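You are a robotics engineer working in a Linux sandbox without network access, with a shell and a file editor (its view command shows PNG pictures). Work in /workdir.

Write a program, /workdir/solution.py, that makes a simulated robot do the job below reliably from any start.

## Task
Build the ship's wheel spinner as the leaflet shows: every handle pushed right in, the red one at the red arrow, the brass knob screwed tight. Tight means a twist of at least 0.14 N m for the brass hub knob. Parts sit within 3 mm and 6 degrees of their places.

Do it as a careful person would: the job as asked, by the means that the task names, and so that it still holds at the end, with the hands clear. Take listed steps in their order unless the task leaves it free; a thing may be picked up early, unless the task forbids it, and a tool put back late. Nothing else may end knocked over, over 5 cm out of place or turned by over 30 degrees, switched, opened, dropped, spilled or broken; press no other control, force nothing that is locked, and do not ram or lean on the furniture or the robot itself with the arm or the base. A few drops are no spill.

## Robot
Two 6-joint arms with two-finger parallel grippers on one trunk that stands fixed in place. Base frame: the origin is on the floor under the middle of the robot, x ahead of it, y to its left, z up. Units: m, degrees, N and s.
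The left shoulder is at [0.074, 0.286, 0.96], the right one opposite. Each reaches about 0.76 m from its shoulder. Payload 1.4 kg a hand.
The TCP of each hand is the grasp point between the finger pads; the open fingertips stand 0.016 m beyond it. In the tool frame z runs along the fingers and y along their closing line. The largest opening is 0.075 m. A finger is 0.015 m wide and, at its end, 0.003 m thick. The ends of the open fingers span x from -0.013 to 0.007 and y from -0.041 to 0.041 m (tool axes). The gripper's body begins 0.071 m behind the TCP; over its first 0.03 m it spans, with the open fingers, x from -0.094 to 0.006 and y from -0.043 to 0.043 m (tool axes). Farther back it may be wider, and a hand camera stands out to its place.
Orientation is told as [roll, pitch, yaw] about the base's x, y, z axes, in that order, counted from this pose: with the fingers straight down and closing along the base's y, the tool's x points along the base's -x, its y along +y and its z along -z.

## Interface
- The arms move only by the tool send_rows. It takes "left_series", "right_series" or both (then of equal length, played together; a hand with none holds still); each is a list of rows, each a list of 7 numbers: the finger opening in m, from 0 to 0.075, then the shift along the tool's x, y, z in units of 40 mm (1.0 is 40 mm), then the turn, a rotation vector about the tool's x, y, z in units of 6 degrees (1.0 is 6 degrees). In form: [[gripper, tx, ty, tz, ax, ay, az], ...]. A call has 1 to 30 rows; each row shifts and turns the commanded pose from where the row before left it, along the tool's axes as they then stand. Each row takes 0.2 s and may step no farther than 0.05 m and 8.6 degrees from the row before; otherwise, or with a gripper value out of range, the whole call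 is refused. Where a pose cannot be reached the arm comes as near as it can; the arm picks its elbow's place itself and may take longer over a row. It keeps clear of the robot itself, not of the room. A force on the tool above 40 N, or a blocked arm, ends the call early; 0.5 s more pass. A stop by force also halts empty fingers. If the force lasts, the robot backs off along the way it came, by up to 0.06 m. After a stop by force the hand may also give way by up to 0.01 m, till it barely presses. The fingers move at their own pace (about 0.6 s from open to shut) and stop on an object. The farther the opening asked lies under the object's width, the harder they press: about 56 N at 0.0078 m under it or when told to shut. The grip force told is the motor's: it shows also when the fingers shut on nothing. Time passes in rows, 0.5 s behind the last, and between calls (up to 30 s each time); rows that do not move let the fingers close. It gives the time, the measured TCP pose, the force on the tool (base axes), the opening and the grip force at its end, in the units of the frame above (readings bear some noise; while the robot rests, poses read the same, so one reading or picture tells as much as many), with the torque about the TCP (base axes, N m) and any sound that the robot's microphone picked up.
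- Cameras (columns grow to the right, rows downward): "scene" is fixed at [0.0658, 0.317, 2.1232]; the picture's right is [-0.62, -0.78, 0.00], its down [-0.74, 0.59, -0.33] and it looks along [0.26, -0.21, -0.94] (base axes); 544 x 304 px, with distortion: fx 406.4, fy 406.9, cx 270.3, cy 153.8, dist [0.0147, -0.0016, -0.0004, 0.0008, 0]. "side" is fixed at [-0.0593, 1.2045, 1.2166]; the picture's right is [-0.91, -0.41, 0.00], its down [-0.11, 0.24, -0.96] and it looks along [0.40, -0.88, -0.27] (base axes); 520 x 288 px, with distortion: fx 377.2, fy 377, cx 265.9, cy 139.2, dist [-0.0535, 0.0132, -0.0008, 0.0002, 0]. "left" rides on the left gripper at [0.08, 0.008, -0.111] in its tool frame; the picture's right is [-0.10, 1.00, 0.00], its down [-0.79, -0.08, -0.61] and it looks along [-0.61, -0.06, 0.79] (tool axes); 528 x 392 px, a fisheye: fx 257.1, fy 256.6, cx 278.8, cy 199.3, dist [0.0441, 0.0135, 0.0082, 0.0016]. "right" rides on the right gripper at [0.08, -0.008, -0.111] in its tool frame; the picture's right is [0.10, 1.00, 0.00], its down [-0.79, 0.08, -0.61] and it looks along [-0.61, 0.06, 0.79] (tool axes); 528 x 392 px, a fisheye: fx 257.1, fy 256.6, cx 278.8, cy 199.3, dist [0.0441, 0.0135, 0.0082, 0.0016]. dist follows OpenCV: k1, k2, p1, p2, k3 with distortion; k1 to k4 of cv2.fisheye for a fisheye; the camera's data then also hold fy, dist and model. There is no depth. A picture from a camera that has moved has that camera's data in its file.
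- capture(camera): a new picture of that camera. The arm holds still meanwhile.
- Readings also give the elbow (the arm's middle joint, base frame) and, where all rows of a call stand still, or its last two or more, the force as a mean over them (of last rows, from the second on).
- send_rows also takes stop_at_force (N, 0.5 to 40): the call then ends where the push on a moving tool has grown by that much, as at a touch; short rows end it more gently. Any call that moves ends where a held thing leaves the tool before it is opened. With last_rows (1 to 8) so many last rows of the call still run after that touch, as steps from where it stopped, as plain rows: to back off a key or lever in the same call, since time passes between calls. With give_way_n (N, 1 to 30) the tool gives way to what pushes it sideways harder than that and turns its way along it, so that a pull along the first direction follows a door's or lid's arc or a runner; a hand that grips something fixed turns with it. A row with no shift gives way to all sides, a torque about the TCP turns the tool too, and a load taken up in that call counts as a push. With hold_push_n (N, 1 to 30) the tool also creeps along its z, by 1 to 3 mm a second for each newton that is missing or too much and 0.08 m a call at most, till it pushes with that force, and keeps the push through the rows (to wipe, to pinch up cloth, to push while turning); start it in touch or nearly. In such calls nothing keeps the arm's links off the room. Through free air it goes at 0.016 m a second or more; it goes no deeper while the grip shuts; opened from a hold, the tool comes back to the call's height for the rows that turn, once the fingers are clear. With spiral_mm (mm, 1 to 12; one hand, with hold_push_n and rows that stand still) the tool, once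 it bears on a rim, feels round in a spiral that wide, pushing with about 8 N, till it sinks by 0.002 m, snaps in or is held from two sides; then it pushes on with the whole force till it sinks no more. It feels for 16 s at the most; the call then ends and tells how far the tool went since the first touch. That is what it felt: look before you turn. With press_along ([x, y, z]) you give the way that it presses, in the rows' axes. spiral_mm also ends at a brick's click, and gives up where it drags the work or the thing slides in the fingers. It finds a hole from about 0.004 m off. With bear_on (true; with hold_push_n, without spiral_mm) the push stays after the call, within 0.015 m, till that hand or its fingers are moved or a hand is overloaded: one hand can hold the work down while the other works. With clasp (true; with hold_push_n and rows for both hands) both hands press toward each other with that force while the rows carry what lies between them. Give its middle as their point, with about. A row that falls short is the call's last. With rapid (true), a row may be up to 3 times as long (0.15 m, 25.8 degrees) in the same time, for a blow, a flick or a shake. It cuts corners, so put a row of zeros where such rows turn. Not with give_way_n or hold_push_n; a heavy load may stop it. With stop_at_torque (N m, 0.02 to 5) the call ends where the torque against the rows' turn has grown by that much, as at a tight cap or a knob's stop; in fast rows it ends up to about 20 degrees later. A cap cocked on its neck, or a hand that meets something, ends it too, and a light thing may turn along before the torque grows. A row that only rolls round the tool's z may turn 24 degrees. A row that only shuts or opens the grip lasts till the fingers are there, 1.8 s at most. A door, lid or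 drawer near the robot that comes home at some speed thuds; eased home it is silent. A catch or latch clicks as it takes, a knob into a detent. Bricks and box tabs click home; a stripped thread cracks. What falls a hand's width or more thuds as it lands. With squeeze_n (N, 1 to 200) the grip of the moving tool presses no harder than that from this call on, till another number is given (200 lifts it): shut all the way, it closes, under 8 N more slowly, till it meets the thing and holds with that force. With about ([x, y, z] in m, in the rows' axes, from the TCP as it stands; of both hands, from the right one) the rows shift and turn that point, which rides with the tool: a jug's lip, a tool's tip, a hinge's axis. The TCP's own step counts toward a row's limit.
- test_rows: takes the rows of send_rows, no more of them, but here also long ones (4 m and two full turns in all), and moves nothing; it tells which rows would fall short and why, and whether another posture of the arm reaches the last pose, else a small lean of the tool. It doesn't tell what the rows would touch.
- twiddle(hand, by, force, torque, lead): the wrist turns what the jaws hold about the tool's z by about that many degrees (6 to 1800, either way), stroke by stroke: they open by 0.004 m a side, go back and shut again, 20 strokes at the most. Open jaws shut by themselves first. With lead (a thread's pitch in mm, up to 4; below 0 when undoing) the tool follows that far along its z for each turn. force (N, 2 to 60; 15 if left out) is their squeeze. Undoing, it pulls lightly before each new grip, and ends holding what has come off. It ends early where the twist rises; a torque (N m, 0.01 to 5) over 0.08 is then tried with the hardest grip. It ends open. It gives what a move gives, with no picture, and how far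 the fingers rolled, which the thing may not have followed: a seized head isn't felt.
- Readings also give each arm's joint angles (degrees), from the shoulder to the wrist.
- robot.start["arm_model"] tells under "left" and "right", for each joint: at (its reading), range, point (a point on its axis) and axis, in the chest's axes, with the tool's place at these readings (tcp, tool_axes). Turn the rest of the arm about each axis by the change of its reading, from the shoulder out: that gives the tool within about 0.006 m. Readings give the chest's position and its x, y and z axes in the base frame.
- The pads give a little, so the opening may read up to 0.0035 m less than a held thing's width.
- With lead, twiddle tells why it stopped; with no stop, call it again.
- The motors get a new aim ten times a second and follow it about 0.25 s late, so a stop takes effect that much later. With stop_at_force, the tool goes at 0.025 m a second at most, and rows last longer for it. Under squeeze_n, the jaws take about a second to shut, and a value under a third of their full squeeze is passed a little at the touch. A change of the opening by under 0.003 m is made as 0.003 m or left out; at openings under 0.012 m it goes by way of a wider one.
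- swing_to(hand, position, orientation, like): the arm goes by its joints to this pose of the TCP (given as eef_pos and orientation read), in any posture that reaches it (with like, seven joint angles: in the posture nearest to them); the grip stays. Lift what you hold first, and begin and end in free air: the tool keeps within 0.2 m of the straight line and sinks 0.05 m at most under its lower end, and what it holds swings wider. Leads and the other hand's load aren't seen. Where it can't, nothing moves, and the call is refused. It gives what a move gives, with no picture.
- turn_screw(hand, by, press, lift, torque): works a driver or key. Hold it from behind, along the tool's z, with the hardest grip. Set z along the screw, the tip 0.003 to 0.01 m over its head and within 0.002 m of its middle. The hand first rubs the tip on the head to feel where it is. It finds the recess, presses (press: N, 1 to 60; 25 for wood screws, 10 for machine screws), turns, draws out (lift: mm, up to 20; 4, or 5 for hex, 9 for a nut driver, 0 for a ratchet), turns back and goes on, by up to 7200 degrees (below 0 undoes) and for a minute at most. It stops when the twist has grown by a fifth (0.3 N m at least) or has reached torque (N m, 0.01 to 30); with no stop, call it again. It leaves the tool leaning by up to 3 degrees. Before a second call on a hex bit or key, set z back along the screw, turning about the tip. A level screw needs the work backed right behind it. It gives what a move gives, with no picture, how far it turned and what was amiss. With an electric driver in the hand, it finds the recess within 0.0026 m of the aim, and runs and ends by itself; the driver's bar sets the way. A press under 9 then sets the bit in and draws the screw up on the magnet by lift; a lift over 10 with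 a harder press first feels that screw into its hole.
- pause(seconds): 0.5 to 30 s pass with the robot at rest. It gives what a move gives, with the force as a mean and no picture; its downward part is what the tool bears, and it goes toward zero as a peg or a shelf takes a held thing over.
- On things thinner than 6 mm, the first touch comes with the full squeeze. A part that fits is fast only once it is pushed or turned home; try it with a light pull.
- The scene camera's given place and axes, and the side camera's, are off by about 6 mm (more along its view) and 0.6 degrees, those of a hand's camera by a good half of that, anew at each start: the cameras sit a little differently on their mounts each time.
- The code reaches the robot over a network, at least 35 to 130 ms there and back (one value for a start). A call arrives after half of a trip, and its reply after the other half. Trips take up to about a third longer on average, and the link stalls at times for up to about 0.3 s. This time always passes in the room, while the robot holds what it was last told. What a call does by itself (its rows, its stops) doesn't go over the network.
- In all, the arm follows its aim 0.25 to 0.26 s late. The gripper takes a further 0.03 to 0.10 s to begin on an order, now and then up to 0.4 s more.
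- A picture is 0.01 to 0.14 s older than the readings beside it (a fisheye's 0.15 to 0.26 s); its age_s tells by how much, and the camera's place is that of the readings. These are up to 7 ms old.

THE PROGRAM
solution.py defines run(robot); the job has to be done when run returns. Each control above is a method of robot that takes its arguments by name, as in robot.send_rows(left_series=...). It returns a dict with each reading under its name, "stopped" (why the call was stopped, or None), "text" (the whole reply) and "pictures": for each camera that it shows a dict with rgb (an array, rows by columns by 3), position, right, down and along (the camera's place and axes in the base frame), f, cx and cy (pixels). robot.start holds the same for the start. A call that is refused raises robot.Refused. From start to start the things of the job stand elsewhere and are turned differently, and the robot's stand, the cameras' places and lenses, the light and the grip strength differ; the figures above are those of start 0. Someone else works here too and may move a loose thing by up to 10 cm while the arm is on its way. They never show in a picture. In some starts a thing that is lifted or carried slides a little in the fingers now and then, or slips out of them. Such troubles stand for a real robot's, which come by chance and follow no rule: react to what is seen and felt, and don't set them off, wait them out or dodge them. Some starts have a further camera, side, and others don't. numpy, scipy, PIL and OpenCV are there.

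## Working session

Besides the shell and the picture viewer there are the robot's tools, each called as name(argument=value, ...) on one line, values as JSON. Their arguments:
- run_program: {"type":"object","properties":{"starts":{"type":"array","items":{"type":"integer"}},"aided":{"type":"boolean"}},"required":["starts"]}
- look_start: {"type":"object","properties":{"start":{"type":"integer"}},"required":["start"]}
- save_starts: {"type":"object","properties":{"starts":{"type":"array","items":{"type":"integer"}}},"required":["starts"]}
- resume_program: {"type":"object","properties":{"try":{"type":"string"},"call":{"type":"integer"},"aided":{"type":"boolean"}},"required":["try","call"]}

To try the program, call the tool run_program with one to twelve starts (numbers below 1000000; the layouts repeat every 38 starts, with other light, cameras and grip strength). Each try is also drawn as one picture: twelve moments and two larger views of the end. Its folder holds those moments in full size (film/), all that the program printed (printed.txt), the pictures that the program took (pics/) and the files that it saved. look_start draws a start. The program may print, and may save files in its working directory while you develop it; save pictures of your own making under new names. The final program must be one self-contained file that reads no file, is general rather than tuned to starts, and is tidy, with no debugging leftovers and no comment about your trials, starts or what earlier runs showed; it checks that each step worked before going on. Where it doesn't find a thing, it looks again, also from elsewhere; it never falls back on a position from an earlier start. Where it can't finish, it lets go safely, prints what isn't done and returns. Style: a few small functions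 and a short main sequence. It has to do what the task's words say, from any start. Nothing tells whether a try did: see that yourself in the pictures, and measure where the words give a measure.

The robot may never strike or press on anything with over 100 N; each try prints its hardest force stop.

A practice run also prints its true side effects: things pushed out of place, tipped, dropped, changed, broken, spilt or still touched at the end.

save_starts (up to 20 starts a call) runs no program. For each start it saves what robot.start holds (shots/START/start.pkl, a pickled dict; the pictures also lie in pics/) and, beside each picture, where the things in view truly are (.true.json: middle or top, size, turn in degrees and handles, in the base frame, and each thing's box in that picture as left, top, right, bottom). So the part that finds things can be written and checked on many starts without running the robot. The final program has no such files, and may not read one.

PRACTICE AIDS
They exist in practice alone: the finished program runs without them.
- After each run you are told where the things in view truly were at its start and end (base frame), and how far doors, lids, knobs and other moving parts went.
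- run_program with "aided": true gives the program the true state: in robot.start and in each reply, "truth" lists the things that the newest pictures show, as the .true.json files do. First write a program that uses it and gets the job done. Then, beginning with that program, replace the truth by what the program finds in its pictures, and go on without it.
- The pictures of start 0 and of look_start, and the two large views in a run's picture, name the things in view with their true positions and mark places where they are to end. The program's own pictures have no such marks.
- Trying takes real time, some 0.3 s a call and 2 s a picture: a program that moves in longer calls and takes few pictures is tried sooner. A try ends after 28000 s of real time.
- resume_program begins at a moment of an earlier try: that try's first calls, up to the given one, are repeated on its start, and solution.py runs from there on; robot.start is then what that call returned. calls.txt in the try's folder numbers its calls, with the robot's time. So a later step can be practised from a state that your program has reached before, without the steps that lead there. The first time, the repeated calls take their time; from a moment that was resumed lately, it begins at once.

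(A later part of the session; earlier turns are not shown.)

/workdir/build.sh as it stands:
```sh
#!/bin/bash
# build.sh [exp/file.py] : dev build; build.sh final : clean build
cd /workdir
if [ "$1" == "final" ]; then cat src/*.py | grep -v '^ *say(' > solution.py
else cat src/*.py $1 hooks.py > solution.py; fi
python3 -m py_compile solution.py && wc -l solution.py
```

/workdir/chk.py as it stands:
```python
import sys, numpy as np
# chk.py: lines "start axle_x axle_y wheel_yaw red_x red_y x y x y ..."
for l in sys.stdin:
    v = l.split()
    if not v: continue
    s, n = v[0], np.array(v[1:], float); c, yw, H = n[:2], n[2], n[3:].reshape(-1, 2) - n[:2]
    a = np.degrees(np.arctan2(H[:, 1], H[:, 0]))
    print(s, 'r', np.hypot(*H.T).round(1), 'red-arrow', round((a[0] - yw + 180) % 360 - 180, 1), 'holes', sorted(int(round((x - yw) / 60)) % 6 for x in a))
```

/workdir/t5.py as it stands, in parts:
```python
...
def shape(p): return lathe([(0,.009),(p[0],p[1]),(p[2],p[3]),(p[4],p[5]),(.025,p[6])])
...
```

run_program(starts=[311,230,2,206])

```text
start 311: the program ran to its end; ended at 610 s after 318 calls; force stops 0; side effects: none; picture: runs/069_start311/film.png
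truly, at the start (base frame, m): numbered spinner base middle [0.491, 0.169, 0.797], turned -87.0 degrees; ship wheel middle [0.443, 0.462, 0.78], turned 170.0 degrees; wheel handle middle [0.437, -0.123, 0.788], turned 172.0 degrees; wheel handle middle [0.436, -0.248, 0.788], turned 172.0 degrees; wheel handle middle [0.495, -0.123, 0.788], turned 172.0 degrees; red wheel handle middle [0.494, -0.248, 0.788], turned 172.0 degrees; wheel handle middle [0.553, -0.123, 0.788], turned 172.0 degrees; wheel handle middle [0.552, -0.248, 0.788], turned 172.0 degrees; brass hub knob middle [0.605, -0.157, 0.781], turned -90.0 degrees; side plate middle [0.48, -0.59, 0.77], turned -90.0 degrees; handle board middle [0.517, -0.187, 0.773], turned -90.0 degrees
truly, at the end (base frame, m): numbered spinner base middle [0.491, 0.176, 0.797], turned -92.0 degrees; ship wheel middle [0.491, 0.176, 0.811], turned 101.0 degrees; wheel handle middle [0.437, -0.123, 0.788], turned 179.0 degrees; wheel handle middle [0.436, -0.248, 0.788], turned 179.0 degrees; wheel handle middle [0.495, -0.123, 0.788], turned 179.0 degrees; red wheel handle middle [0.494, -0.248, 0.788], turned 179.0 degrees; wheel handle middle [0.553, -0.123, 0.788], turned 179.0 degrees; wheel handle middle [0.552, -0.248, 0.788], turned 179.0 degrees; brass hub knob middle [0.491, 0.176, 0.836], turned -168.0 degrees; handle board middle [0.517, -0.187, 0.773], turned -90.0 degrees; wheel board middle [0.496, 0.485, 0.771], turned -88.0 degrees; side plate middle [0.48, -0.59, 0.77], turned -90.0 degrees; striped menu card middle [0.727, -0.304, 0.799], turned -121.0 degrees
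Trying again, because a part slipped out of the fingers.
calls 318 cpu 79 robot time 610.4

start 230: the program ran to its end; ended at 509 s after 265 calls; force stops 0; side effects: none; picture: runs/069_start230/film.png
truly, at the start (base frame, m): numbered spinner base middle [0.474, 0.085, 0.797], turned -113.0 degrees; ship wheel middle [0.468, 0.477, 0.78], turned -25.0 degrees; wheel handle middle [0.433, -0.186, 0.788], turned 171.0 degrees; wheel handle middle [0.431, -0.311, 0.788], turned 171.0 degrees; wheel handle middle [0.491, -0.187, 0.788], turned 171.0 degrees; red wheel handle middle [0.489, -0.312, 0.788], turned 171.0 degrees; wheel handle middle [0.549, -0.188, 0.788], turned 171.0 degrees; wheel handle middle [0.547, -0.313, 0.788], turned 171.0 degrees; brass hub knob middle [0.6, -0.222, 0.781], turned -91.0 degrees; handle board middle [0.512, -0.251, 0.773], turned -91.0 degrees
truly, at the end (base frame, m): numbered spinner base middle [0.477, 0.089, 0.797], turned -116.0 degrees; ship wheel middle [0.477, 0.089, 0.811], turned -96.0 degrees; wheel handle middle [0.433, -0.186, 0.788], turned 178.0 degrees; wheel handle middle [0.431, -0.311, 0.788], turned 178.0 degrees; wheel handle middle [0.491, -0.187, 0.788], turned 178.0 degrees; red wheel handle middle [0.489, -0.312, 0.788], turned 178.0 degrees; wheel handle middle [0.549, -0.188, 0.788], turned 178.0 degrees; wheel handle middle [0.547, -0.313, 0.788], turned 178.0 degrees; brass hub knob middle [0.477, 0.089, 0.836], turned -1.0 degrees; handle board middle [0.512, -0.251, 0.773], turned -91.0 degrees; wheel board middle [0.495, 0.427, 0.771], turned -91.0 degrees; side plate middle [0.48, -0.64, 0.77], turned -90.0 degrees; striped menu card middle [0.727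, -0.354, 0.799], turned -121.0 degrees
calls 265 cpu 63 robot time 509.1

start 2: the program ran to its end; ended at 560 s after 296 calls; force stops 0; side effects: none; picture: runs/069_start2/film.png
truly, at the start (base frame, m): numbered spinner base middle [0.474, 0.085, 0.797], turned -113.0 degrees; ship wheel middle [0.468, 0.477, 0.78], turned -25.0 degrees; wheel handle middle [0.433, -0.186, 0.788], turned 171.0 degrees; wheel handle middle [0.431, -0.311, 0.788], turned 171.0 degrees; wheel handle middle [0.491, -0.187, 0.788], turned 171.0 degrees; red wheel handle middle [0.489, -0.312, 0.788], turned 171.0 degrees; wheel handle middle [0.549, -0.188, 0.788], turned 171.0 degrees; wheel handle middle [0.547, -0.313, 0.788], turned 171.0 degrees; brass hub knob middle [0.6, -0.222, 0.781], turned -91.0 degrees; side plate middle [0.48, -0.64, 0.77], turned -90.0 degrees; handle board middle [0.512, -0.251, 0.773], turned -91.0 degrees
truly, at the end (base frame, m): numbered spinner base middle [0.481, 0.083, 0.797], turned -121.0 degrees; ship wheel middle [0.481, 0.083, 0.811], turned -102.0 degrees; wheel handle middle [0.433, -0.186, 0.788], turned 178.0 degrees; wheel handle middle [0.431, -0.311, 0.788], turned 178.0 degrees; wheel handle middle [0.491, -0.187, 0.788], turned 178.0 degrees; red wheel handle middle [0.489, -0.312, 0.788], turned 178.0 degrees; wheel handle middle [0.549, -0.188, 0.788], turned 178.0 degrees; wheel handle middle [0.547, -0.313, 0.788], turned 178.0 degrees; brass hub knob middle [0.481, 0.083, 0.836], turned -7.0 degrees; handle board middle [0.512, -0.251, 0.773], turned -91.0 degrees; wheel board middle [0.495, 0.427, 0.771], turned -91.0 degrees; side plate middle [0.48, -0.64, 0.77], turned -90.0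 degrees; striped menu card middle [0.727, -0.354, 0.799], turned -121.0 degrees
Trying again, because a part slipped out of the fingers.
calls 296 cpu 72 robot time 559.5

start 206: the program ran to its end; ended at 492 s after 254 calls; force stops 0; side effects: none; picture: runs/069_start206/film.png
truly, at the start (base frame, m): numbered spinner base middle [0.446, 0.123, 0.797], turned -173.0 degrees; ship wheel middle [0.419, 0.48, 0.78], turned -22.0 degrees; wheel handle middle [0.378, -0.106, 0.788], turned 173.0 degrees; wheel handle middle [0.38, -0.231, 0.788], turned 173.0 degrees; wheel handle middle [0.436, -0.105, 0.788], turned 173.0 degrees; red wheel handle middle [0.438, -0.23, 0.788], turned 173.0 degrees; wheel handle middle [0.494, -0.105, 0.788], turned 173.0 degrees; wheel handle middle [0.496, -0.23, 0.788], turned 173.0 degrees; brass hub knob middle [0.54, -0.119, 0.781], turned 76.0 degrees; side plate middle [0.43, -0.59, 0.77], turned -90.0 degrees; handle board middle [0.459, -0.168, 0.773], turned -89.0 degrees
truly, at the end (base frame, m): numbered spinner base middle [0.45, 0.125, 0.797], turned -176.0 degrees; ship wheel middle [0.45, 0.124, 0.811], turned -69.0 degrees; wheel handle middle [0.378, -0.106, 0.788], turned 180.0 degrees; wheel handle middle [0.38, -0.231, 0.788], turned 180.0 degrees; wheel handle middle [0.436, -0.105, 0.788], turned 180.0 degrees; red wheel handle middle [0.438, -0.23, 0.788], turned 180.0 degrees; wheel handle middle [0.494, -0.105, 0.788], turned 180.0 degrees; wheel handle middle [0.496, -0.23, 0.788], turned 180.0 degrees; brass hub knob middle [0.45, 0.125, 0.836], turned 157.0 degrees; handle board middle [0.459, -0.168, 0.773], turned -89.0 degrees; wheel board middle [0.444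, 0.447, 0.771], turned -93.0 degrees; side plate middle [0.43, -0.59, 0.77], turned -90.0 degrees; striped menu card middle [0.677, -0.304, 0.799], turned -121.0 degrees; wrapped lifebuoy biscuit middle [0.694, -0.437, 0.831], turned -119.0 degrees; wrapped lifebuoy biscuit middle [0.695, -0.436, 0.813], turned -122.0 degrees; wrapped sailboat biscuit middle [0.695, -0.437, 0.795], turned -123.0 degrees
calls 254 cpu 56 robot time 491.5
```

```bash
cd /workdir; for s in 311 230 2 206; do echo "-- $s"; grep -E "twist|FAILED|lean, swing" runs/069_start$s/log.txt | sed 's/  */ /g; s/twist//; s/None//' | cut -c1-46 | tr '\n' ';'; echo; done
```

```text
-- 311
#50 lean, swing 10 50;#88 FAILED fit_knob a part slipped out of the ;#91 lean, swing 10 50;#147  100 [0. 0.] 0.0 ;#154  100 [0.9 1.7] 0.2 ;#161  100 [0.2 3.6] -1.0 ;#168  100 [0.6 5.9] -2.1 ;#175  100 [0.7 6.1] -2.0 ;#182  100 [0.3 7. ] -2.2 ;#189  100 [0.5 7. ] -2.2 ;#196  100 [0.2 7. ] -2.3 ;#204  100 [-0.1 8.7] -2.9 ;#211  100 [0.3 9.3] -3.6 ;#221  100 [-0.1 10.8] -4.2 ;#228  100 [-0.1 10.7] -4.1 ;#235  100 [-0.3 10.4] -4.1 ;#242  100 [-0.2 10.4] -4.3 ;#249  100 [-0.5 9.9] -4.3 ;#256  100 [0. 9.3] -3.8 ;#263  100 [-0. 9.8] -3.7 ;#270  100 [-0.2 9.3] -3.7 ;#276  100 [0.1 8.4] -3.1 ;#284  100 [0.5 8. ] -3.2 ;#291  100 [-0.1 8.2] -3.2 ;#297  100 [-0.4 7. ] -3.3 ;#304  100 [0.6 8.5] -4.3 stopped in row 3 (lef;#311  14 [0.3 8.2] -4.4 stopped in row 16 (lef;#317  end [0.3 7. ] -4.8;
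-- 230
#47 lean, swing 10 50;#104  100 [0. 0.] 0.0 ;#111  100 [0.3 1. ] 0.3 ;#117  100 [1.2 1.7] -0.1 ;#123  100 [3. 1.4] -1.2 ;#132  100 [3.5 2.3] -2.2 ;#138  100 [3.5 1.9] -2.1 ;#146  100 [3.3 1.6] -2.2 ;#155  100 [3.7 2.4] -2.2 ;#161  100 [3.3 1.8] -2.3 ;#169  100 [3.6 2.4] -2.3 ;#175  100 [3.6 2.5] -2.3 ;#182  100 [3.9 2.1] -2.4 ;#189  100 [3.9 2.6] -2.3 ;#195  100 [4.2 2.4] -2.4 ;#202  100 [4.1 2.5] -2.4 ;#209  100 [4. 2.6] -2.3 ;#215  100 [4. 2.7] -2.4 ;#223  100 [4. 2.5] -2.4 ;#230  100 [3.9 3. ] -2.4 ;#237  100 [3.7 3.1] -2.5 ;#244  100 [3.9 3.1] -2.5 ;#251  100 [3.7 3.2] -2.5 stopped in row 18 (le;#258  14 [4. 3.7] -2.5 stopped in row 16 (left;#264  end [3.5 3.3] -2.9;
-- 2
#24 FAILED mount_wheel a part slipped out of t;#84 lean, swing 10 50;#135  100 [0. 0.] 0.0 ;#143  100 [0.8 1.8] 0.3 ;#149  100 [4.7 1.3] -3.6 ;#156  100 [5.2 1.7] -4.5 ;#163  100 [5.8 2.1] -4.4 ;#170  100 [5.5 1.8] -4.7 ;#177  100 [5.5 1.9] -4.6 ;#185  100 [5.7 1. ] -5.5 ;#192  100 [5.4 1. ] -5.6 ;#199  100 [5.6 1.2] -5.6 ;#209  100 [5.7 0.8] -5.7 ;#215  100 [6.4 1. ] -5.8 ;#222  100 [6. 1.1] -5.8 ;#228  100 [ 6.4 -0.7] -6.7 ;#235  100 [6.1 0. ] -6.6 ;#243  100 [ 6. -0.] -6.7 ;#250  100 [6.5 0.1] -6.9 ;#256  100 [6.2 0.3] -6.8 ;#264  100 [ 6.3 -0. ] -7.2 ;#270  100 [6.8 0.2] -7.1 ;#277  100 [ 7.2 -0.4] -7.2 ;#283  100 [ 7.2 -0.5] -7.2 stopped in row 19 (;#289  14 [ 6.8 -0.7] -7.5 stopped in row 18 (l;#295  end [ 7.7 -0.4] -8.2;
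-- 206
#53 lean, swing 10 50;#105  100 [0. 0.] 0.0 ;#112  100 [0.4 0.7] 0.1 ;#119  100 [1.6 1.6] -0.5 ;#126  100 [1.6 1.7] -0.5 ;#132  100 [2. 2.2] -0.5 ;#140  100 [1.9 1.9] -0.6 ;#146  100 [1.8 1.9] -0.5 ;#153  100 [1.9 2. ] -0.9 ;#160  100 [2.1 2.1] -0.9 ;#166  100 [2.3 2.6] -0.9 ;#172  100 [2.1 2.3] -0.8 ;#178  100 [2.4 2.1] -0.8 ;#184  100 [2.3 2. ] -0.9 ;#190  100 [2.7 2.6] -1.0 ;#196  100 [2.8 2.5] -1.1 ;#204  100 [2.6 2.5] -1.1 ;#210  100 [2.5 2.2] -1.1 ;#216  100 [2.5 2. ] -1.1 ;#222  100 [2.7 2.3] -1.1 ;#228  100 [3.2 2.2] -1.2 ;#234  100 [3.2 2.5] -1.7 ;#241  100 [3. 2.7] -1.8 stopped in row 18 (lef;#247  14 [2.9 2.7] -1.8 stopped in row 16 (lef;#253  end [4.1 3.4] -2.8;
```

```bash
cd /workdir; ./build.sh final; diff solution.py solution_068.py; cp solution.py solution_070.py; grep -nE "say\(|open\(|pickle|truth|truly" solution.py
```

```text
1588 solution.py
1233c1233
<     back = np.clip((job.home - job.base)[:2, 3], -0.015, 0.015) * degrees / 100
---
>     back = np.clip((job.home - job.base)[:2, 3], -0.005, 0.005) * degrees / 100
704:        """Corrects the hand and its view by a thing seen at T that truly lies level at `height`."""
```

run_program(starts=[315,316,317,318,319,320,321,322,323,324,325,326])

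```text
start 315: the program ran to its end; ended at 1060 s after 664 calls; force stops 0; side effects: none; picture: runs/070_start315/film.png
truly, at the start (base frame, m): numbered spinner base middle [0.468, 0.177, 0.797], turned -92.0 degrees; ship wheel middle [0.408, 0.424, 0.78], turned 89.0 degrees; wheel handle middle [0.384, -0.046, 0.788], turned 171.0 degrees; wheel handle middle [0.381, -0.171, 0.788], turned 171.0 degrees; wheel handle middle [0.442, -0.047, 0.788], turned 171.0 degrees; red wheel handle middle [0.439, -0.172, 0.788], turned 171.0 degrees; wheel handle middle [0.5, -0.049, 0.788], turned 171.0 degrees; wheel handle middle [0.497, -0.174, 0.788], turned 171.0 degrees; brass hub knob middle [0.573, -0.065, 0.781], turned -58.0 degrees; handle board middle [0.463, -0.111, 0.773], turned -91.0 degrees; striped menu card middle [0.677, -0.254, 0.799], turned -121.0 degrees; spinner leaflet middle [0.72, 0.18, 0.893], turned -90.0 degrees
truly, at the end (base frame, m): numbered spinner base middle [0.472, 0.181, 0.797], turned -99.0 degrees; ship wheel middle [0.472, 0.182, 0.811], turned -71.0 degrees; wheel handle middle [0.539, 0.257, 0.81], turned -54.0 degrees; wheel handle middle [0.373, 0.202, 0.81], turned 67.0 degrees; wheel handle middle [0.572, 0.162, 0.81], turned -113.0 degrees; red wheel handle middle [0.505, 0.085, 0.81], turned -174.0 degrees; wheel handle middle [0.44, 0.277, 0.81], turned 6.0 degrees; wheel handle middle [0.405, 0.106, 0.81], turned 126.0 degrees; brass hub knob middle [0.472, 0.181, 0.836], turned 31.0 degrees; handle board middle [0.462, -0.111, 0.773], turned -91.0 degrees; wheel board middle [0.454, 0.522, 0.771], turned -91.0 degrees; side plate middle [0.43, -0.54, 0.77], turned -90.0 degrees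; striped menu card middle [0.677, -0.254, 0.799], turned -121.0 degrees; wrapped lifebuoy biscuit middle [0.694, -0.387, 0.831], turned -119.0 degrees; wrapped lifebuoy biscuit middle [0.695, -0.386, 0.813], turned -122.0 degrees; wrapped sailboat biscuit middle [0.695, -0.387, 0.795], turned -123.0 degrees

start 316: the program ran to its end; ended at 1026 s after 621 calls; force stops 0; side effects: none; picture: runs/070_start316/film.png
truly, at the start (base frame, m): numbered spinner base middle [0.42, 0.055, 0.797], turned 109.0 degrees; ship wheel middle [0.393, 0.468, 0.78], turned -153.0 degrees; wheel handle middle [0.373, -0.202, 0.788], turned 174.0 degrees; wheel handle middle [0.376, -0.327, 0.788], turned 174.0 degrees; wheel handle middle [0.431, -0.2, 0.788], turned 174.0 degrees; red wheel handle middle [0.434, -0.325, 0.788], turned 174.0 degrees; wheel handle middle [0.488, -0.198, 0.788], turned 174.0 degrees; wheel handle middle [0.492, -0.323, 0.788], turned 174.0 degrees; brass hub knob middle [0.541, -0.23, 0.781], turned -88.0 degrees; side plate middle [0.43, -0.64, 0.77], turned -90.0 degrees; handle board middle [0.454, -0.263, 0.773], turned -88.0 degrees
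truly, at the end (base frame, m): numbered spinner base middle [0.429, 0.066, 0.797], turned 93.0 degrees; ship wheel middle [0.429, 0.067, 0.811], turned -73.0 degrees; wheel handle middle [0.499, 0.14, 0.81], turned 147.0 degrees; wheel handle middle [0.331, 0.089, 0.81], turned 67.0 degrees; wheel handle middle [0.528, 0.044, 0.81], turned -114.0 degrees; red wheel handle middle [0.458, -0.031, 0.81], turned -178.0 degrees; wheel handle middle [0.4, 0.164, 0.81], turned 4.0 degrees; wheel handle middle [0.36, -0.007, 0.81], turned 118.0 degrees; brass hub knob middle [0.429, 0.066, 0.836], turned -8.0 degrees; handle board middle [0.454, -0.262, 0.773], turned -88.0 degrees; wheel board middle [0.447, 0.46, 0.771], turned -89.0 degrees; striped menu card middle [0.677, -0.354, 0.799], turned -121.0 degrees; side plate middle [0.43, -0.64, 0.77], turned -90.0 degrees; striped menu card middle [0.694, 0.456, 0.802], turned -55.0 degrees; wrapped lifebuoy biscuit middle [0.694, -0.487, 0.831], turned -119.0 degrees; wrapped lifebuoy biscuit middle [0.695, -0.486, 0.813], turned -122.0 degrees

start 317: the program ran to its end; ended at 1127 s after 769 calls; force stops 0; side effects: none; picture: runs/070_start317/film.png
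truly, at the start (base frame, m): numbered spinner base middle [0.514, 0.115, 0.797], turned -80.0 degrees; ship wheel middle [0.441, 0.46, 0.78], turned -115.0 degrees; wheel handle middle [0.414, -0.155, 0.788], turned 177.0 degrees; wheel handle middle [0.424, -0.279, 0.788], turned 177.0 degrees; wheel handle middle [0.472, -0.15, 0.788], turned 177.0 degrees; red wheel handle middle [0.482, -0.275, 0.788], turned 177.0 degrees; wheel handle middle [0.529, -0.146, 0.788], turned 177.0 degrees; wheel handle middle [0.539, -0.27, 0.788], turned 177.0 degrees; brass hub knob middle [0.584, -0.175, 0.781], turned -85.0 degrees; side plate middle [0.48, -0.59, 0.77], turned -90.0 degrees; handle board middle [0.499, -0.211, 0.773], turned -85.0 degrees
truly, at the end (base frame, m): numbered spinner base middle [0.522, 0.127, 0.797], turned -82.0 degrees; ship wheel middle [0.521, 0.127, 0.811], turned -79.0 degrees; wheel handle middle [0.597, 0.194, 0.81], turned -60.0 degrees; wheel handle middle [0.425, 0.16, 0.81], turned 58.0 degrees; wheel handle middle [0.617, 0.094, 0.81], turned -122.0 degrees; red wheel handle middle [0.542, 0.028, 0.81], turned 25.0 degrees; wheel handle middle [0.501, 0.226, 0.81], turned -1.0 degrees; wheel handle middle [0.445, 0.06, 0.81], turned 12.0 degrees; brass hub knob middle [0.522, 0.127, 0.836], turned 4.0 degrees; handle board middle [0.498, -0.211, 0.773], turned -85.0 degrees; wheel board middle [0.491, 0.452, 0.771], turned -89.0 degrees; side plate middle [0.48, -0.59, 0.77], turned -90.0 degrees; striped menu card middle [0.727, -0.304, 0.799], turned -121.0 degrees
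Trying again, because a handle is not right in.

start 318: the program ran to its end; ended at 959 s after 626 calls; force stops 0; side effects: none; picture: runs/070_start318/film.png
truly, at the start (base frame, m): numbered spinner base middle [0.488, 0.138, 0.797], turned 153.0 degrees; ship wheel middle [0.47, 0.423, 0.78], turned 70.0 degrees; wheel handle middle [0.438, -0.121, 0.788], turned 172.0 degrees; wheel handle middle [0.438, -0.246, 0.788], turned 172.0 degrees; wheel handle middle [0.496, -0.122, 0.788], turned 172.0 degrees; red wheel handle middle [0.496, -0.247, 0.788], turned 172.0 degrees; wheel handle middle [0.554, -0.122, 0.788], turned 172.0 degrees; wheel handle middle [0.554, -0.247, 0.788], turned 172.0 degrees; brass hub knob middle [0.606, -0.155, 0.781], turned -90.0 degrees; handle board middle [0.518, -0.185, 0.773], turned -90.0 degrees; striped menu card middle [0.727, -0.304, 0.799], turned -121.0 degrees
truly, at the end (base frame, m): numbered spinner base middle [0.494, 0.149, 0.797], turned 144.0 degrees; ship wheel middle [0.494, 0.149, 0.811], turned -75.0 degrees; wheel handle middle [0.565, 0.221, 0.81], turned -55.0 degrees; wheel handle middle [0.396, 0.174, 0.81], turned 64.0 degrees; wheel handle middle [0.592, 0.123, 0.81], turned -116.0 degrees; red wheel handle middle [0.521, 0.051, 0.81], turned -177.0 degrees; wheel handle middle [0.467, 0.246, 0.81], turned 5.0 degrees; wheel handle middle [0.423, 0.077, 0.81], turned 123.0 degrees; brass hub knob middle [0.494, 0.149, 0.836], turned 0.0 degrees; handle board middle [0.517, -0.185, 0.773], turned -90.0 degrees; wheel board middle [0.512, 0.465, 0.771], turned -90.0 degrees; side plate middle [0.48, -0.59, 0.77], turned -90.0 degrees; striped menu card middle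 [0.727, -0.304, 0.799], turned -121.0 degrees

start 319: the program ran to its end; ended at 1025 s after 651 calls; force stops 0; side effects: none; picture: runs/070_start319/film.png
truly, at the start (base frame, m): numbered spinner base middle [0.513, 0.004, 0.797], turned -81.0 degrees; ship wheel middle [0.433, 0.298, 0.78], turned 25.0 degrees; wheel handle middle [0.418, -0.245, 0.788], turned 172.0 degrees; wheel handle middle [0.417, -0.37, 0.788], turned 172.0 degrees; wheel handle middle [0.476, -0.245, 0.788], turned 172.0 degrees; red wheel handle middle [0.475, -0.37, 0.788], turned 172.0 degrees; wheel handle middle [0.534, -0.245, 0.788], turned 172.0 degrees; wheel handle middle [0.533, -0.37, 0.788], turned 172.0 degrees; brass hub knob middle [0.586, -0.279, 0.781], turned -90.0 degrees; handle board middle [0.498, -0.308, 0.773], turned -90.0 degrees
truly, at the end (base frame, m): numbered spinner base middle [0.512, 0.007, 0.797], turned -84.0 degrees; ship wheel middle [0.512, 0.006, 0.811], turned -85.0 degrees; wheel handle middle [0.594, 0.065, 0.81], turned -65.0 degrees; wheel handle middle [0.42, 0.048, 0.81], turned 55.0 degrees; wheel handle middle [0.605, -0.036, 0.81], turned -128.0 degrees; red wheel handle middle [0.522, -0.095, 0.81], turned 172.0 degrees; wheel handle middle [0.502, 0.107, 0.81], turned -5.0 degrees; wheel handle middle [0.43, -0.052, 0.81], turned 113.0 degrees; brass hub knob middle [0.512, 0.007, 0.836], turned -71.0 degrees; handle board middle [0.497, -0.308, 0.773], turned -90.0 degrees; wheel board middle [0.5, 0.362, 0.771], turned -92.0 degrees; striped menu card middle [0.727, -0.404, 0.799], turned -121.0 degrees

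start 320: the program ran to its end; ended at 925 s after 584 calls; force stops 0; side effects: none; picture: runs/070_start320/film.png
truly, at the start (base frame, m): numbered spinner base middle [0.446, 0.123, 0.797], turned -173.0 degrees; ship wheel middle [0.419, 0.48, 0.78], turned -22.0 degrees; wheel handle middle [0.378, -0.106, 0.788], turned 173.0 degrees; wheel handle middle [0.38, -0.231, 0.788], turned 173.0 degrees; wheel handle middle [0.436, -0.105, 0.788], turned 173.0 degrees; red wheel handle middle [0.438, -0.23, 0.788], turned 173.0 degrees; wheel handle middle [0.494, -0.105, 0.788], turned 173.0 degrees; wheel handle middle [0.496, -0.23, 0.788], turned 173.0 degrees; brass hub knob middle [0.54, -0.119, 0.781], turned 76.0 degrees; handle board middle [0.459, -0.168, 0.773], turned -89.0 degrees
truly, at the end (base frame, m): numbered spinner base middle [0.453, 0.131, 0.797], turned -176.0 degrees; ship wheel middle [0.453, 0.131, 0.811], turned -74.0 degrees; wheel handle middle [0.523, 0.204, 0.81], turned -55.0 degrees; wheel handle middle [0.354, 0.155, 0.81], turned 64.0 degrees; wheel handle middle [0.552, 0.107, 0.81], turned -116.0 degrees; red wheel handle middle [0.48, 0.033, 0.81], turned -178.0 degrees; wheel handle middle [0.425, 0.228, 0.81], turned 3.0 degrees; wheel handle middle [0.382, 0.058, 0.81], turned 123.0 degrees; brass hub knob middle [0.453, 0.131, 0.836], turned 169.0 degrees; handle board middle [0.458, -0.168, 0.773], turned -89.0 degrees; wheel board middle [0.444, 0.447, 0.771], turned -93.0 degrees; side plate middle [0.43, -0.59, 0.77], turned -90.0 degrees; striped menu card middle [0.677, -0.304, 0.799], turned -121.0 degrees; wrapped lifebuoy biscuit middle [0.694, -0.437, 0.831], turned -119.0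 degrees; wrapped lifebuoy biscuit middle [0.695, -0.436, 0.813], turned -122.0 degrees; wrapped sailboat biscuit middle [0.695, -0.437, 0.795], turned -123.0 degrees

start 321: the program ran to its end; ended at 919 s after 595 calls; force stops 0; side effects: none; picture: runs/070_start321/film.png
truly, at the start (base frame, m): numbered spinner base middle [0.421, 0.109, 0.797], turned -101.0 degrees; ship wheel middle [0.368, 0.418, 0.78], turned 19.0 degrees; wheel handle middle [0.327, -0.16, 0.788], turned 172.0 degrees; wheel handle middle [0.326, -0.285, 0.788], turned 171.0 degrees; wheel handle middle [0.385, -0.161, 0.788], turned 172.0 degrees; red wheel handle middle [0.384, -0.286, 0.788], turned 171.0 degrees; wheel handle middle [0.443, -0.161, 0.788], turned 172.0 degrees; wheel handle middle [0.442, -0.286, 0.788], turned 171.0 degrees; brass hub knob middle [0.519, -0.187, 0.781], turned 149.0 degrees; side plate middle [0.38, -0.64, 0.77], turned -90.0 degrees; handle board middle [0.407, -0.224, 0.773], turned -91.0 degrees; spinner leaflet middle [0.67, 0.08, 0.893], turned -90.0 degrees; wrapped lifebuoy biscuit middle [0.644, -0.487, 0.831], turned -119.0 degrees
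truly, at the end (base frame, m): numbered spinner base middle [0.428, 0.122, 0.797], turned -108.0 degrees; ship wheel middle [0.428, 0.122, 0.811], turned -67.0 degrees; wheel handle middle [0.487, 0.204, 0.81], turned -47.0 degrees; wheel handle middle [0.327, 0.135, 0.81], turned -87.0 degrees; wheel handle middle [0.528, 0.11, 0.81], turned -110.0 degrees; red wheel handle middle [0.469, 0.028, 0.81], turned -168.0 degrees; wheel handle middle [0.387, 0.215, 0.81], turned 12.0 degrees; wheel handle middle [0.368, 0.041, 0.81], turned 130.0 degrees; brass hub knob middle [0.428, 0.122, 0.836], turned -117.0 degrees; handle board middle [0.407, -0.224, 0.773], turned -91.0 degrees; wheel board middle [0.396, 0.443, 0.771], turned -90.0 degrees; striped menu card middle [0.627, -0.354, 0.799], turned -121.0 degrees; striped menu card middle [0.644, 0.456, 0.802], turned -55.0 degrees; side plate middle [0.38, -0.64, 0.77], turned -90.0 degrees; wrapped lifebuoy biscuit middle [0.644, -0.487, 0.831], turned -119.0 degrees; wrapped lifebuoy biscuit middle [0.645, -0.486, 0.813], turned -122.0 degrees

start 322: the program ran to its end; ended at 1001 s after 641 calls; force stops 0; side effects: none; picture: runs/070_start322/film.png
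truly, at the start (base frame, m): numbered spinner base middle [0.492, 0.181, 0.797], turned -88.0 degrees; ship wheel middle [0.39, 0.545, 0.78], turned 113.0 degrees; wheel handle middle [0.381, -0.077, 0.788], turned 167.0 degrees; wheel handle middle [0.371, -0.202, 0.788], turned 167.0 degrees; wheel handle middle [0.439, -0.082, 0.788], turned 167.0 degrees; red wheel handle middle [0.429, -0.207, 0.788], turned 167.0 degrees; wheel handle middle [0.497, -0.087, 0.788], turned 167.0 degrees; wheel handle middle [0.487, -0.211, 0.788], turned 167.0 degrees; brass hub knob middle [0.571, -0.111, 0.781], turned -152.0 degrees; handle board middle [0.456, -0.147, 0.773], turned -95.0 degrees; wheel board middle [0.449, 0.474, 0.771], turned -94.0 degrees; spinner leaflet middle [0.72, 0.18, 0.893], turned -90.0 degrees; striped menu card middle [0.677, -0.254, 0.799], turned -121.0 degrees
truly, at the end (base frame, m): numbered spinner base middle [0.495, 0.189, 0.797], turned -97.0 degrees; ship wheel middle [0.495, 0.189, 0.811], turned -69.0 degrees; wheel handle middle [0.559, 0.268, 0.81], turned 154.0 degrees; wheel handle middle [0.395, 0.204, 0.81], turned -88.0 degrees; wheel handle middle [0.596, 0.173, 0.81], turned 94.0 degrees; red wheel handle middle [0.533, 0.095, 0.81], turned -170.0 degrees; wheel handle middle [0.459, 0.283, 0.81], turned -148.0 degrees; wheel handle middle [0.432, 0.11, 0.81], turned -28.0 degrees; brass hub knob middle [0.495, 0.189, 0.836], turned -66.0 degrees; handle board middle [0.456, -0.147, 0.773], turned -95.0 degrees; wheel board middle [0.449, 0.474, 0.771], turned -94.0 degrees; side plate middle [0.43, -0.54, 0.77], turned -90.0 degrees; striped menu card middle [0.677, -0.254, 0.799], turned -121.0 degrees; wrapped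 lifebuoy biscuit middle [0.694, -0.387, 0.831], turned -119.0 degrees; wrapped lifebuoy biscuit middle [0.695, -0.386, 0.813], turned -122.0 degrees; wrapped sailboat biscuit middle [0.695, -0.387, 0.795], turned -123.0 degrees

start 323: the program ran to its end; ended at 994 s after 650 calls; force stops 0; side effects: none; picture: runs/070_start323/film.png
truly, at the start (base frame, m): numbered spinner base middle [0.433, 0.148, 0.797], turned -92.0 degrees; ship wheel middle [0.423, 0.51, 0.78], turned 167.0 degrees; wheel handle middle [0.367, -0.118, 0.788], turned 176.0 degrees; wheel handle middle [0.375, -0.243, 0.788], turned 176.0 degrees; wheel handle middle [0.425, -0.114, 0.788], turned 176.0 degrees; red wheel handle middle [0.433, -0.239, 0.788], turned 176.0 degrees; wheel handle middle [0.482, -0.11, 0.788], turned 176.0 degrees; wheel handle middle [0.491, -0.235, 0.788], turned 176.0 degrees; brass hub knob middle [0.556, -0.12, 0.781], turned -157.0 degrees; side plate middle [0.43, -0.59, 0.77], turned -90.0 degrees; handle board middle [0.451, -0.176, 0.773], turned -86.0 degrees
truly, at the end (base frame, m): numbered spinner base middle [0.434, 0.162, 0.797], turned -94.0 degrees; ship wheel middle [0.434, 0.162, 0.811], turned -65.0 degrees; wheel handle middle [0.494, 0.245, 0.81], turned -50.0 degrees; wheel handle middle [0.333, 0.172, 0.81], turned 71.0 degrees; wheel handle middle [0.535, 0.152, 0.81], turned -107.0 degrees; red wheel handle middle [0.477, 0.07, 0.81], turned -166.0 degrees; wheel handle middle [0.392, 0.255, 0.81], turned 9.0 degrees; wheel handle middle [0.376, 0.079, 0.81], turned 132.0 degrees; brass hub knob middle [0.434, 0.162, 0.836], turned -61.0 degrees; handle board middle [0.45, -0.176, 0.773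], turned -86.0 degrees; wheel board middle [0.447, 0.482, 0.771], turned -91.0 degrees; side plate middle [0.43, -0.59, 0.77], turned -90.0 degrees; striped menu card middle [0.677, -0.304, 0.799], turned -121.0 degrees; wrapped lifebuoy biscuit middle [0.694, -0.437, 0.831], turned -119.0 degrees; wrapped lifebuoy biscuit middle [0.695, -0.436, 0.813], turned -122.0 degrees; wrapped sailboat biscuit middle [0.695, -0.437, 0.795], turned -123.0 degrees

start 324: the program ran to its end; ended at 1007 s after 659 calls; force stops 0; side effects: none; picture: runs/070_start324/film.png
truly, at the start (base frame, m): numbered spinner base middle [0.467, 0.203, 0.797], turned 105.0 degrees; ship wheel middle [0.418, 0.477, 0.78], turned 60.0 degrees; wheel handle middle [0.38, -0.057, 0.788], turned 174.0 degrees; wheel handle middle [0.384, -0.182, 0.788], turned 174.0 degrees; wheel handle middle [0.438, -0.056, 0.788], turned 174.0 degrees; red wheel handle middle [0.442, -0.18, 0.788], turned 174.0 degrees; wheel handle middle [0.496, -0.054, 0.788], turned 174.0 degrees; wheel handle middle [0.5, -0.179, 0.788], turned 174.0 degrees; brass hub knob middle [0.575, -0.055, 0.781], turned -34.0 degrees; handle board middle [0.462, -0.118, 0.773], turned -88.0 degrees; striped menu card middle [0.677, -0.254, 0.799], turned -121.0 degrees
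truly, at the end (base frame, m): numbered spinner base middle [0.475, 0.216, 0.797], turned 98.0 degrees; ship wheel middle [0.475, 0.216, 0.811], turned -68.0 degrees; wheel handle middle [0.537, 0.295, 0.81], turned 154.0 degrees; wheel handle middle [0.375, 0.229, 0.81], turned -85.0 degrees; wheel handle middle [0.575, 0.201, 0.81], turned 93.0 degrees; red wheel handle middle [0.514, 0.122, 0.81], turned 36.0 degrees; wheel handle middle [0.437, 0.31, 0.81], turned -146.0 degrees; wheel handle middle [0.412, 0.136, 0.81], turned -28.0 degrees; brass hub knob middle [0.475, 0.216, 0.836], turned 55.0 degrees; handle board middle [0.463, -0.118, 0.773], turned -88.0 degrees; wheel board middle [0.462, 0.515, 0.771], turned -90.0 degrees; side plate middle [0.43, -0.54, 0.77], turned -90.0 degrees; striped menu card middle [0.677, -0.254, 0.799], turned -121.0 degrees; wrapped lifebuoy biscuit middle [0.694, -0.387, 0.831], turned -119.0 degrees; wrapped lifebuoy biscuit middle [0.695, -0.386, 0.813], turned -122.0 degrees; wrapped sailboat biscuit middle [0.695, -0.387, 0.795], turned -123.0 degrees

start 325: the program ran to its end; ended at 980 s after 643 calls; force stops 0; side effects: none; picture: runs/070_start325/film.png
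truly, at the start (base frame, m): numbered spinner base middle [0.413, 0.088, 0.797], turned -106.0 degrees; ship wheel middle [0.377, 0.425, 0.78], turned 178.0 degrees; wheel handle middle [0.315, -0.162, 0.788], turned 173.0 degrees; wheel handle middle [0.317, -0.287, 0.788], turned 173.0 degrees; wheel handle middle [0.373, -0.161, 0.788], turned 173.0 degrees; red wheel handle middle [0.375, -0.286, 0.788], turned 173.0 degrees; wheel handle middle [0.431, -0.16, 0.788], turned 173.0 degrees; wheel handle middle [0.433, -0.285, 0.788], turned 173.0 degrees; brass hub knob middle [0.476, -0.183, 0.781], turned 97.0 degrees; side plate middle [0.38, -0.64, 0.77], turned -90.0 degrees; handle board middle [0.396, -0.224, 0.773], turned -89.0 degrees; spinner leaflet middle [0.67, 0.08, 0.893], turned -90.0 degrees; wheel board middle [0.404, 0.413, 0.771], turned -86.0 degrees
truly, at the end (base frame, m): numbered spinner base middle [0.42, 0.098, 0.797], turned -115.0 degrees; ship wheel middle [0.42, 0.098, 0.811], turned -72.0 degrees; wheel handle middle [0.487, 0.174, 0.81], turned -52.0 degrees; wheel handle middle [0.321, 0.118, 0.81], turned 66.0 degrees; wheel handle middle [0.519, 0.077, 0.81], turned 90.0 degrees; red wheel handle middle [0.453, 0.002, 0.81], turned -172.0 degrees; wheel handle middle [0.388, 0.193, 0.81], turned 8.0 degrees; wheel handle middle [0.354, 0.022, 0.81], turned 124.0 degrees; brass hub knob middle [0.42, 0.098, 0.836], turned -173.0 degrees; handle board middle [0.395, -0.224, 0.773], turned -90.0 degrees; wheel board middle [0.404, 0.412, 0.771], turned -86.0 degrees; striped menu card middle [0.627, -0.354, 0.799], turned -121.0 degrees; striped menu card middle [0.644, 0.456, 0.802], turned -55.0 degrees; side plate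 middle [0.38, -0.64, 0.77], turned -90.0 degrees; wrapped lifebuoy biscuit middle [0.644, -0.487, 0.831], turned -119.0 degrees; wrapped lifebuoy biscuit middle [0.645, -0.486, 0.813], turned -122.0 degrees

start 326: the program ran to its end; ended at 992 s after 611 calls; force stops 0; side effects: none; picture: runs/070_start326/film.png
truly, at the start (base frame, m): numbered spinner base middle [0.405, 0.017, 0.797], turned 172.0 degrees; ship wheel middle [0.392, 0.268, 0.78], turned 180.0 degrees; wheel handle middle [0.329, -0.224, 0.788], turned 173.0 degrees; wheel handle middle [0.331, -0.349, 0.788], turned 173.0 degrees; wheel handle middle [0.387, -0.223, 0.788], turned 173.0 degrees; red wheel handle middle [0.389, -0.348, 0.788], turned 173.0 degrees; wheel handle middle [0.445, -0.222, 0.788], turned 173.0 degrees; wheel handle middle [0.447, -0.347, 0.788], turned 173.0 degrees; brass hub knob middle [0.497, -0.254, 0.781], turned -89.0 degrees; handle board middle [0.41, -0.286, 0.773], turned -89.0 degrees; spinner leaflet middle [0.67, 0.03, 0.893], turned -90.0 degrees; striped menu card middle [0.627, -0.404, 0.799], turned -121.0 degrees; wheel board middle [0.402, 0.364, 0.771], turned -92.0 degrees
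truly, at the end (base frame, m): numbered spinner base middle [0.412, 0.03, 0.797], turned 165.0 degrees; ship wheel middle [0.413, 0.03, 0.811], turned -74.0 degrees; wheel handle middle [0.483, 0.104, 0.81], turned -55.0 degrees; wheel handle middle [0.314, 0.055, 0.81], turned 65.0 degrees; wheel handle middle [0.511, 0.006, 0.81], turned -115.0 degrees; red wheel handle middle [0.441, -0.067, 0.81], turned 30.0 degrees; wheel handle middle [0.385, 0.128, 0.81], turned 6.0 degrees; wheel handle middle [0.342, -0.042, 0.81], turned 124.0 degrees; brass hub knob middle [0.412, 0.03, 0.836], turned 13.0 degrees; handle board middle [0.409, -0.286, 0.773], turned -89.0 degrees; wheel board middle [0.402, 0.364, 0.771], turned -92.0 degrees; striped menu card middle [0.627, -0.404, 0.799], turned -121.0 degrees; striped menu card middle [0.644, 0.406, 0.802], turned -55.0 degrees; wrapped whale biscuit middle [0.669, 0.501, 0.831], turned -53.0 degrees; wrapped lifebuoy biscuit middle [0.644, -0.537, 0.831], turned -119.0 degrees; wrapped lifebuoy biscuit middle [0.666, 0.5, 0.813], turned -55.0 degrees
```

```bash
cd /workdir; cmp solution.py solution_070.py && echo same; python3 chk.py <<'E'
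315 472 182 -71 505 85 539 257 373 202 572 162 440 277 405 106
316 429 67 -73 458 -31 499 140 331 89 528 44 400 164 360 -7
317 521 127 -79 542 28 597 194 425 160 617 94 501 226 445 60
318 494 149 -75 521 51 565 221 396 174 592 123 467 246 423 77
319 512 6 -85 522 -95 594 65 420 48 605 -36 502 107 430 -52
320 453 131 -74 480 33 523 204 354 155 552 107 425 228 382 58
321 428 122 -67 469 28 487 204 327 135 528 110 387 215 368 41
322 495 189 -69 533 95 559 268 395 204 596 173 459 283 432 110
323 434 162 -65 477 70 494 245 333 172 535 152 392 255 376 79
324 475 216 -68 514 122 537 295 375 229 575 201 437 310 412 136
325 420 98 -72 453 2 487 174 321 118 519 77 388 193 354 22
326 413 30 -74 441 -67 483 104 314 55 511 6 385 128 342 -42
E
python3 - <<'E'
import cv2,numpy as np,glob
ims=[]
for s in range(315,327):
    f=sorted(glob.glob(f'runs/070_start{s}/film/*.png'))[-1]
    i=cv2.imread(f); i=cv2.resize(i,(500,int(500*i.shape[0]/i.shape[1]))); cv2.putText(i,str(s),(4,18),0,0.6,(0,255,0),2); ims.append(i)
cv2.imwrite('v/a.png',np.vstack([np.hstack(ims[k:k+3]) for k in range(0,12,3)]))
E
grep -H . runs/070_start*/printed.txt
```

```text
same
315 r [102.5 100.6 101.  102.  100.2 101.3] red-arrow -0.2 holes [0, 1, 2, 3, 4, 5]
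316 r [102.2 101.1 100.4 101.6 101.2 101.2] red-arrow -0.5 holes [0, 1, 2, 3, 4, 5]
317 r [101.2 101.3 101.5 101.5 101.  101.3] red-arrow 1.0 holes [0, 1, 2, 3, 4, 5]
318 r [101.7 101.1 101.1 101.4 100.7 101.1] red-arrow 0.4 holes [0, 1, 2, 3, 4, 5]
319 r [101.5 101.  101.1 102.  101.5 100.4] red-arrow 0.7 holes [0, 1, 2, 3, 4, 5]
320 r [101.7 101.1 101.9 101.9 101.  101.8] red-arrow -0.6 holes [0, 1, 2, 3, 4, 5]
321 r [102.6 101.  101.8 100.7 101.6 100.8] red-arrow 0.6 holes [0, 1, 2, 3, 4, 5]
322 r [101.4 101.7 101.1 102.3 100.7 101. ] red-arrow 1.0 holes [0, 1, 2, 3, 4, 5]
323 r [101.6 102.4 101.5 101.5 102.  101.3] red-arrow 0.1 holes [0, 1, 2, 3, 4, 5]
324 r [101.8 100.4 100.8 101.1 101.4 101.8] red-arrow 0.5 holes [0, 1, 2, 3, 4, 5]
325 r [101.5 101.3 101.  101.2 100.2 100.7] red-arrow 1.0 holes [0, 1, 2, 3, 4, 5]
326 r [101.  101.9 102.1 100.9 101.9 101.1] red-arrow 0.1 holes [0, 1, 2, 3, 4, 5]
runs/070_start317/printed.txt:Trying again, because a handle is not right in.
```

View /workdir/v/a.png

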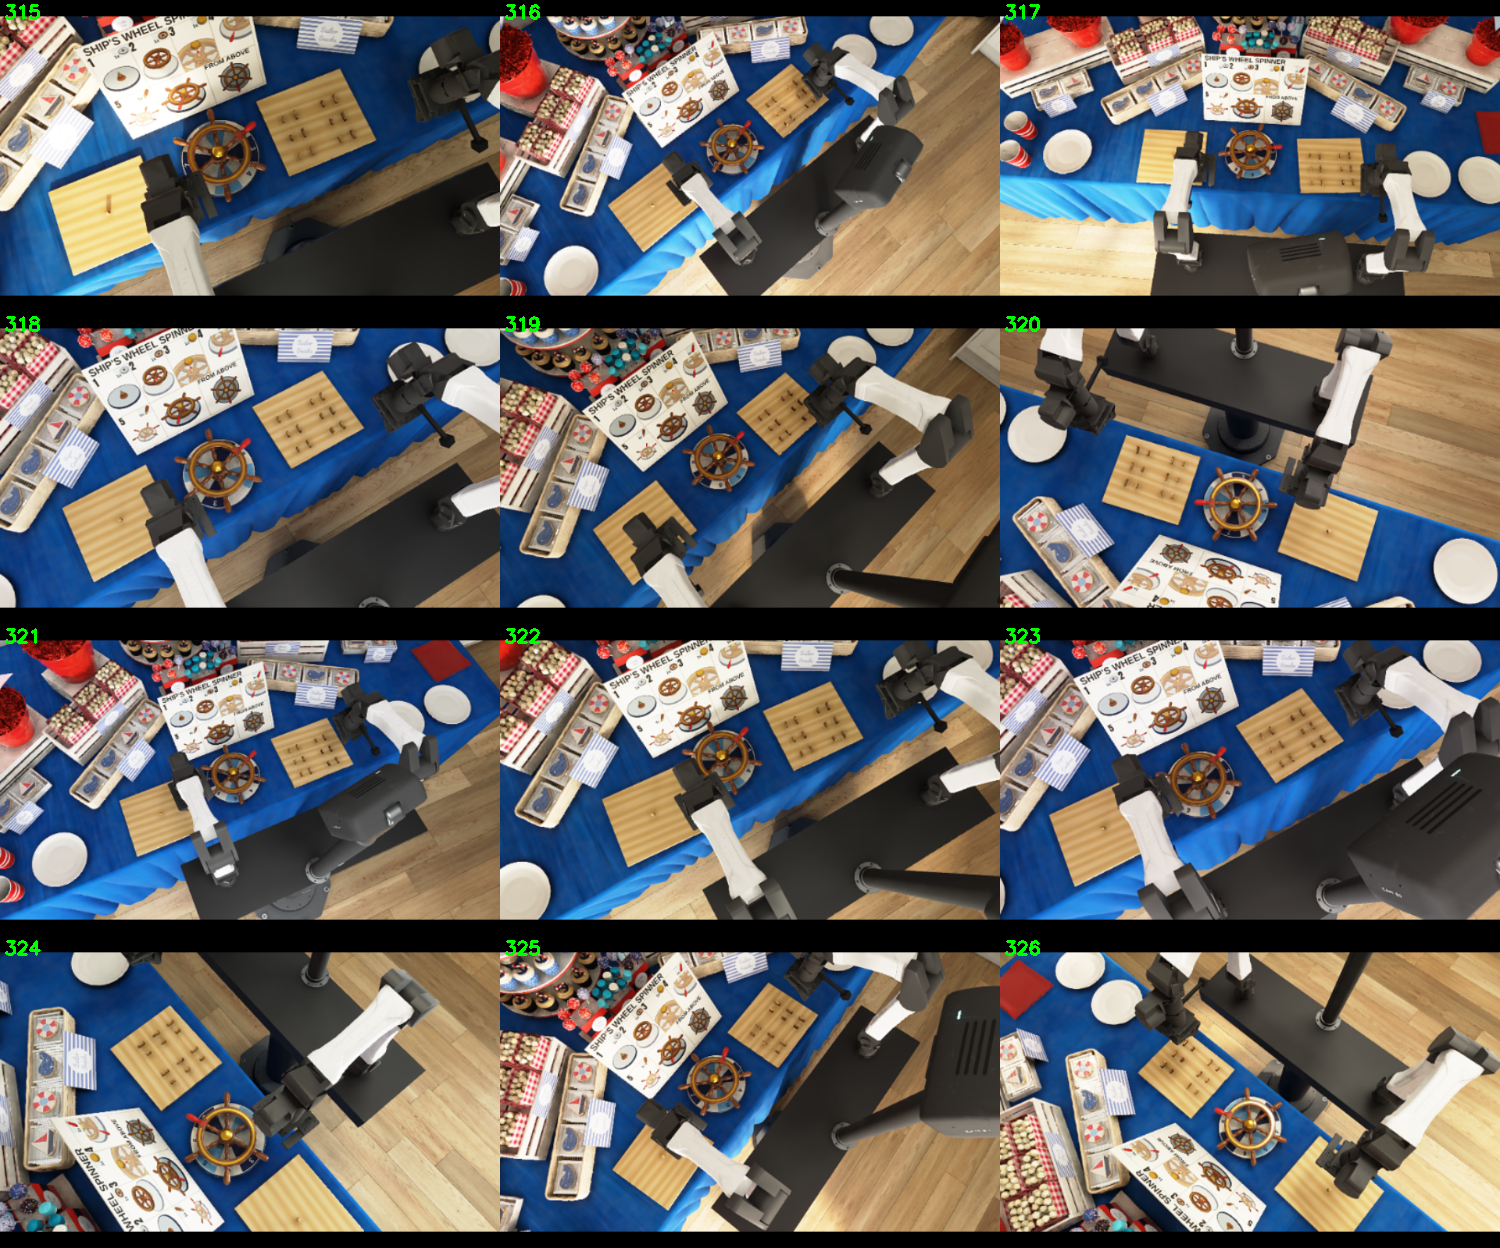

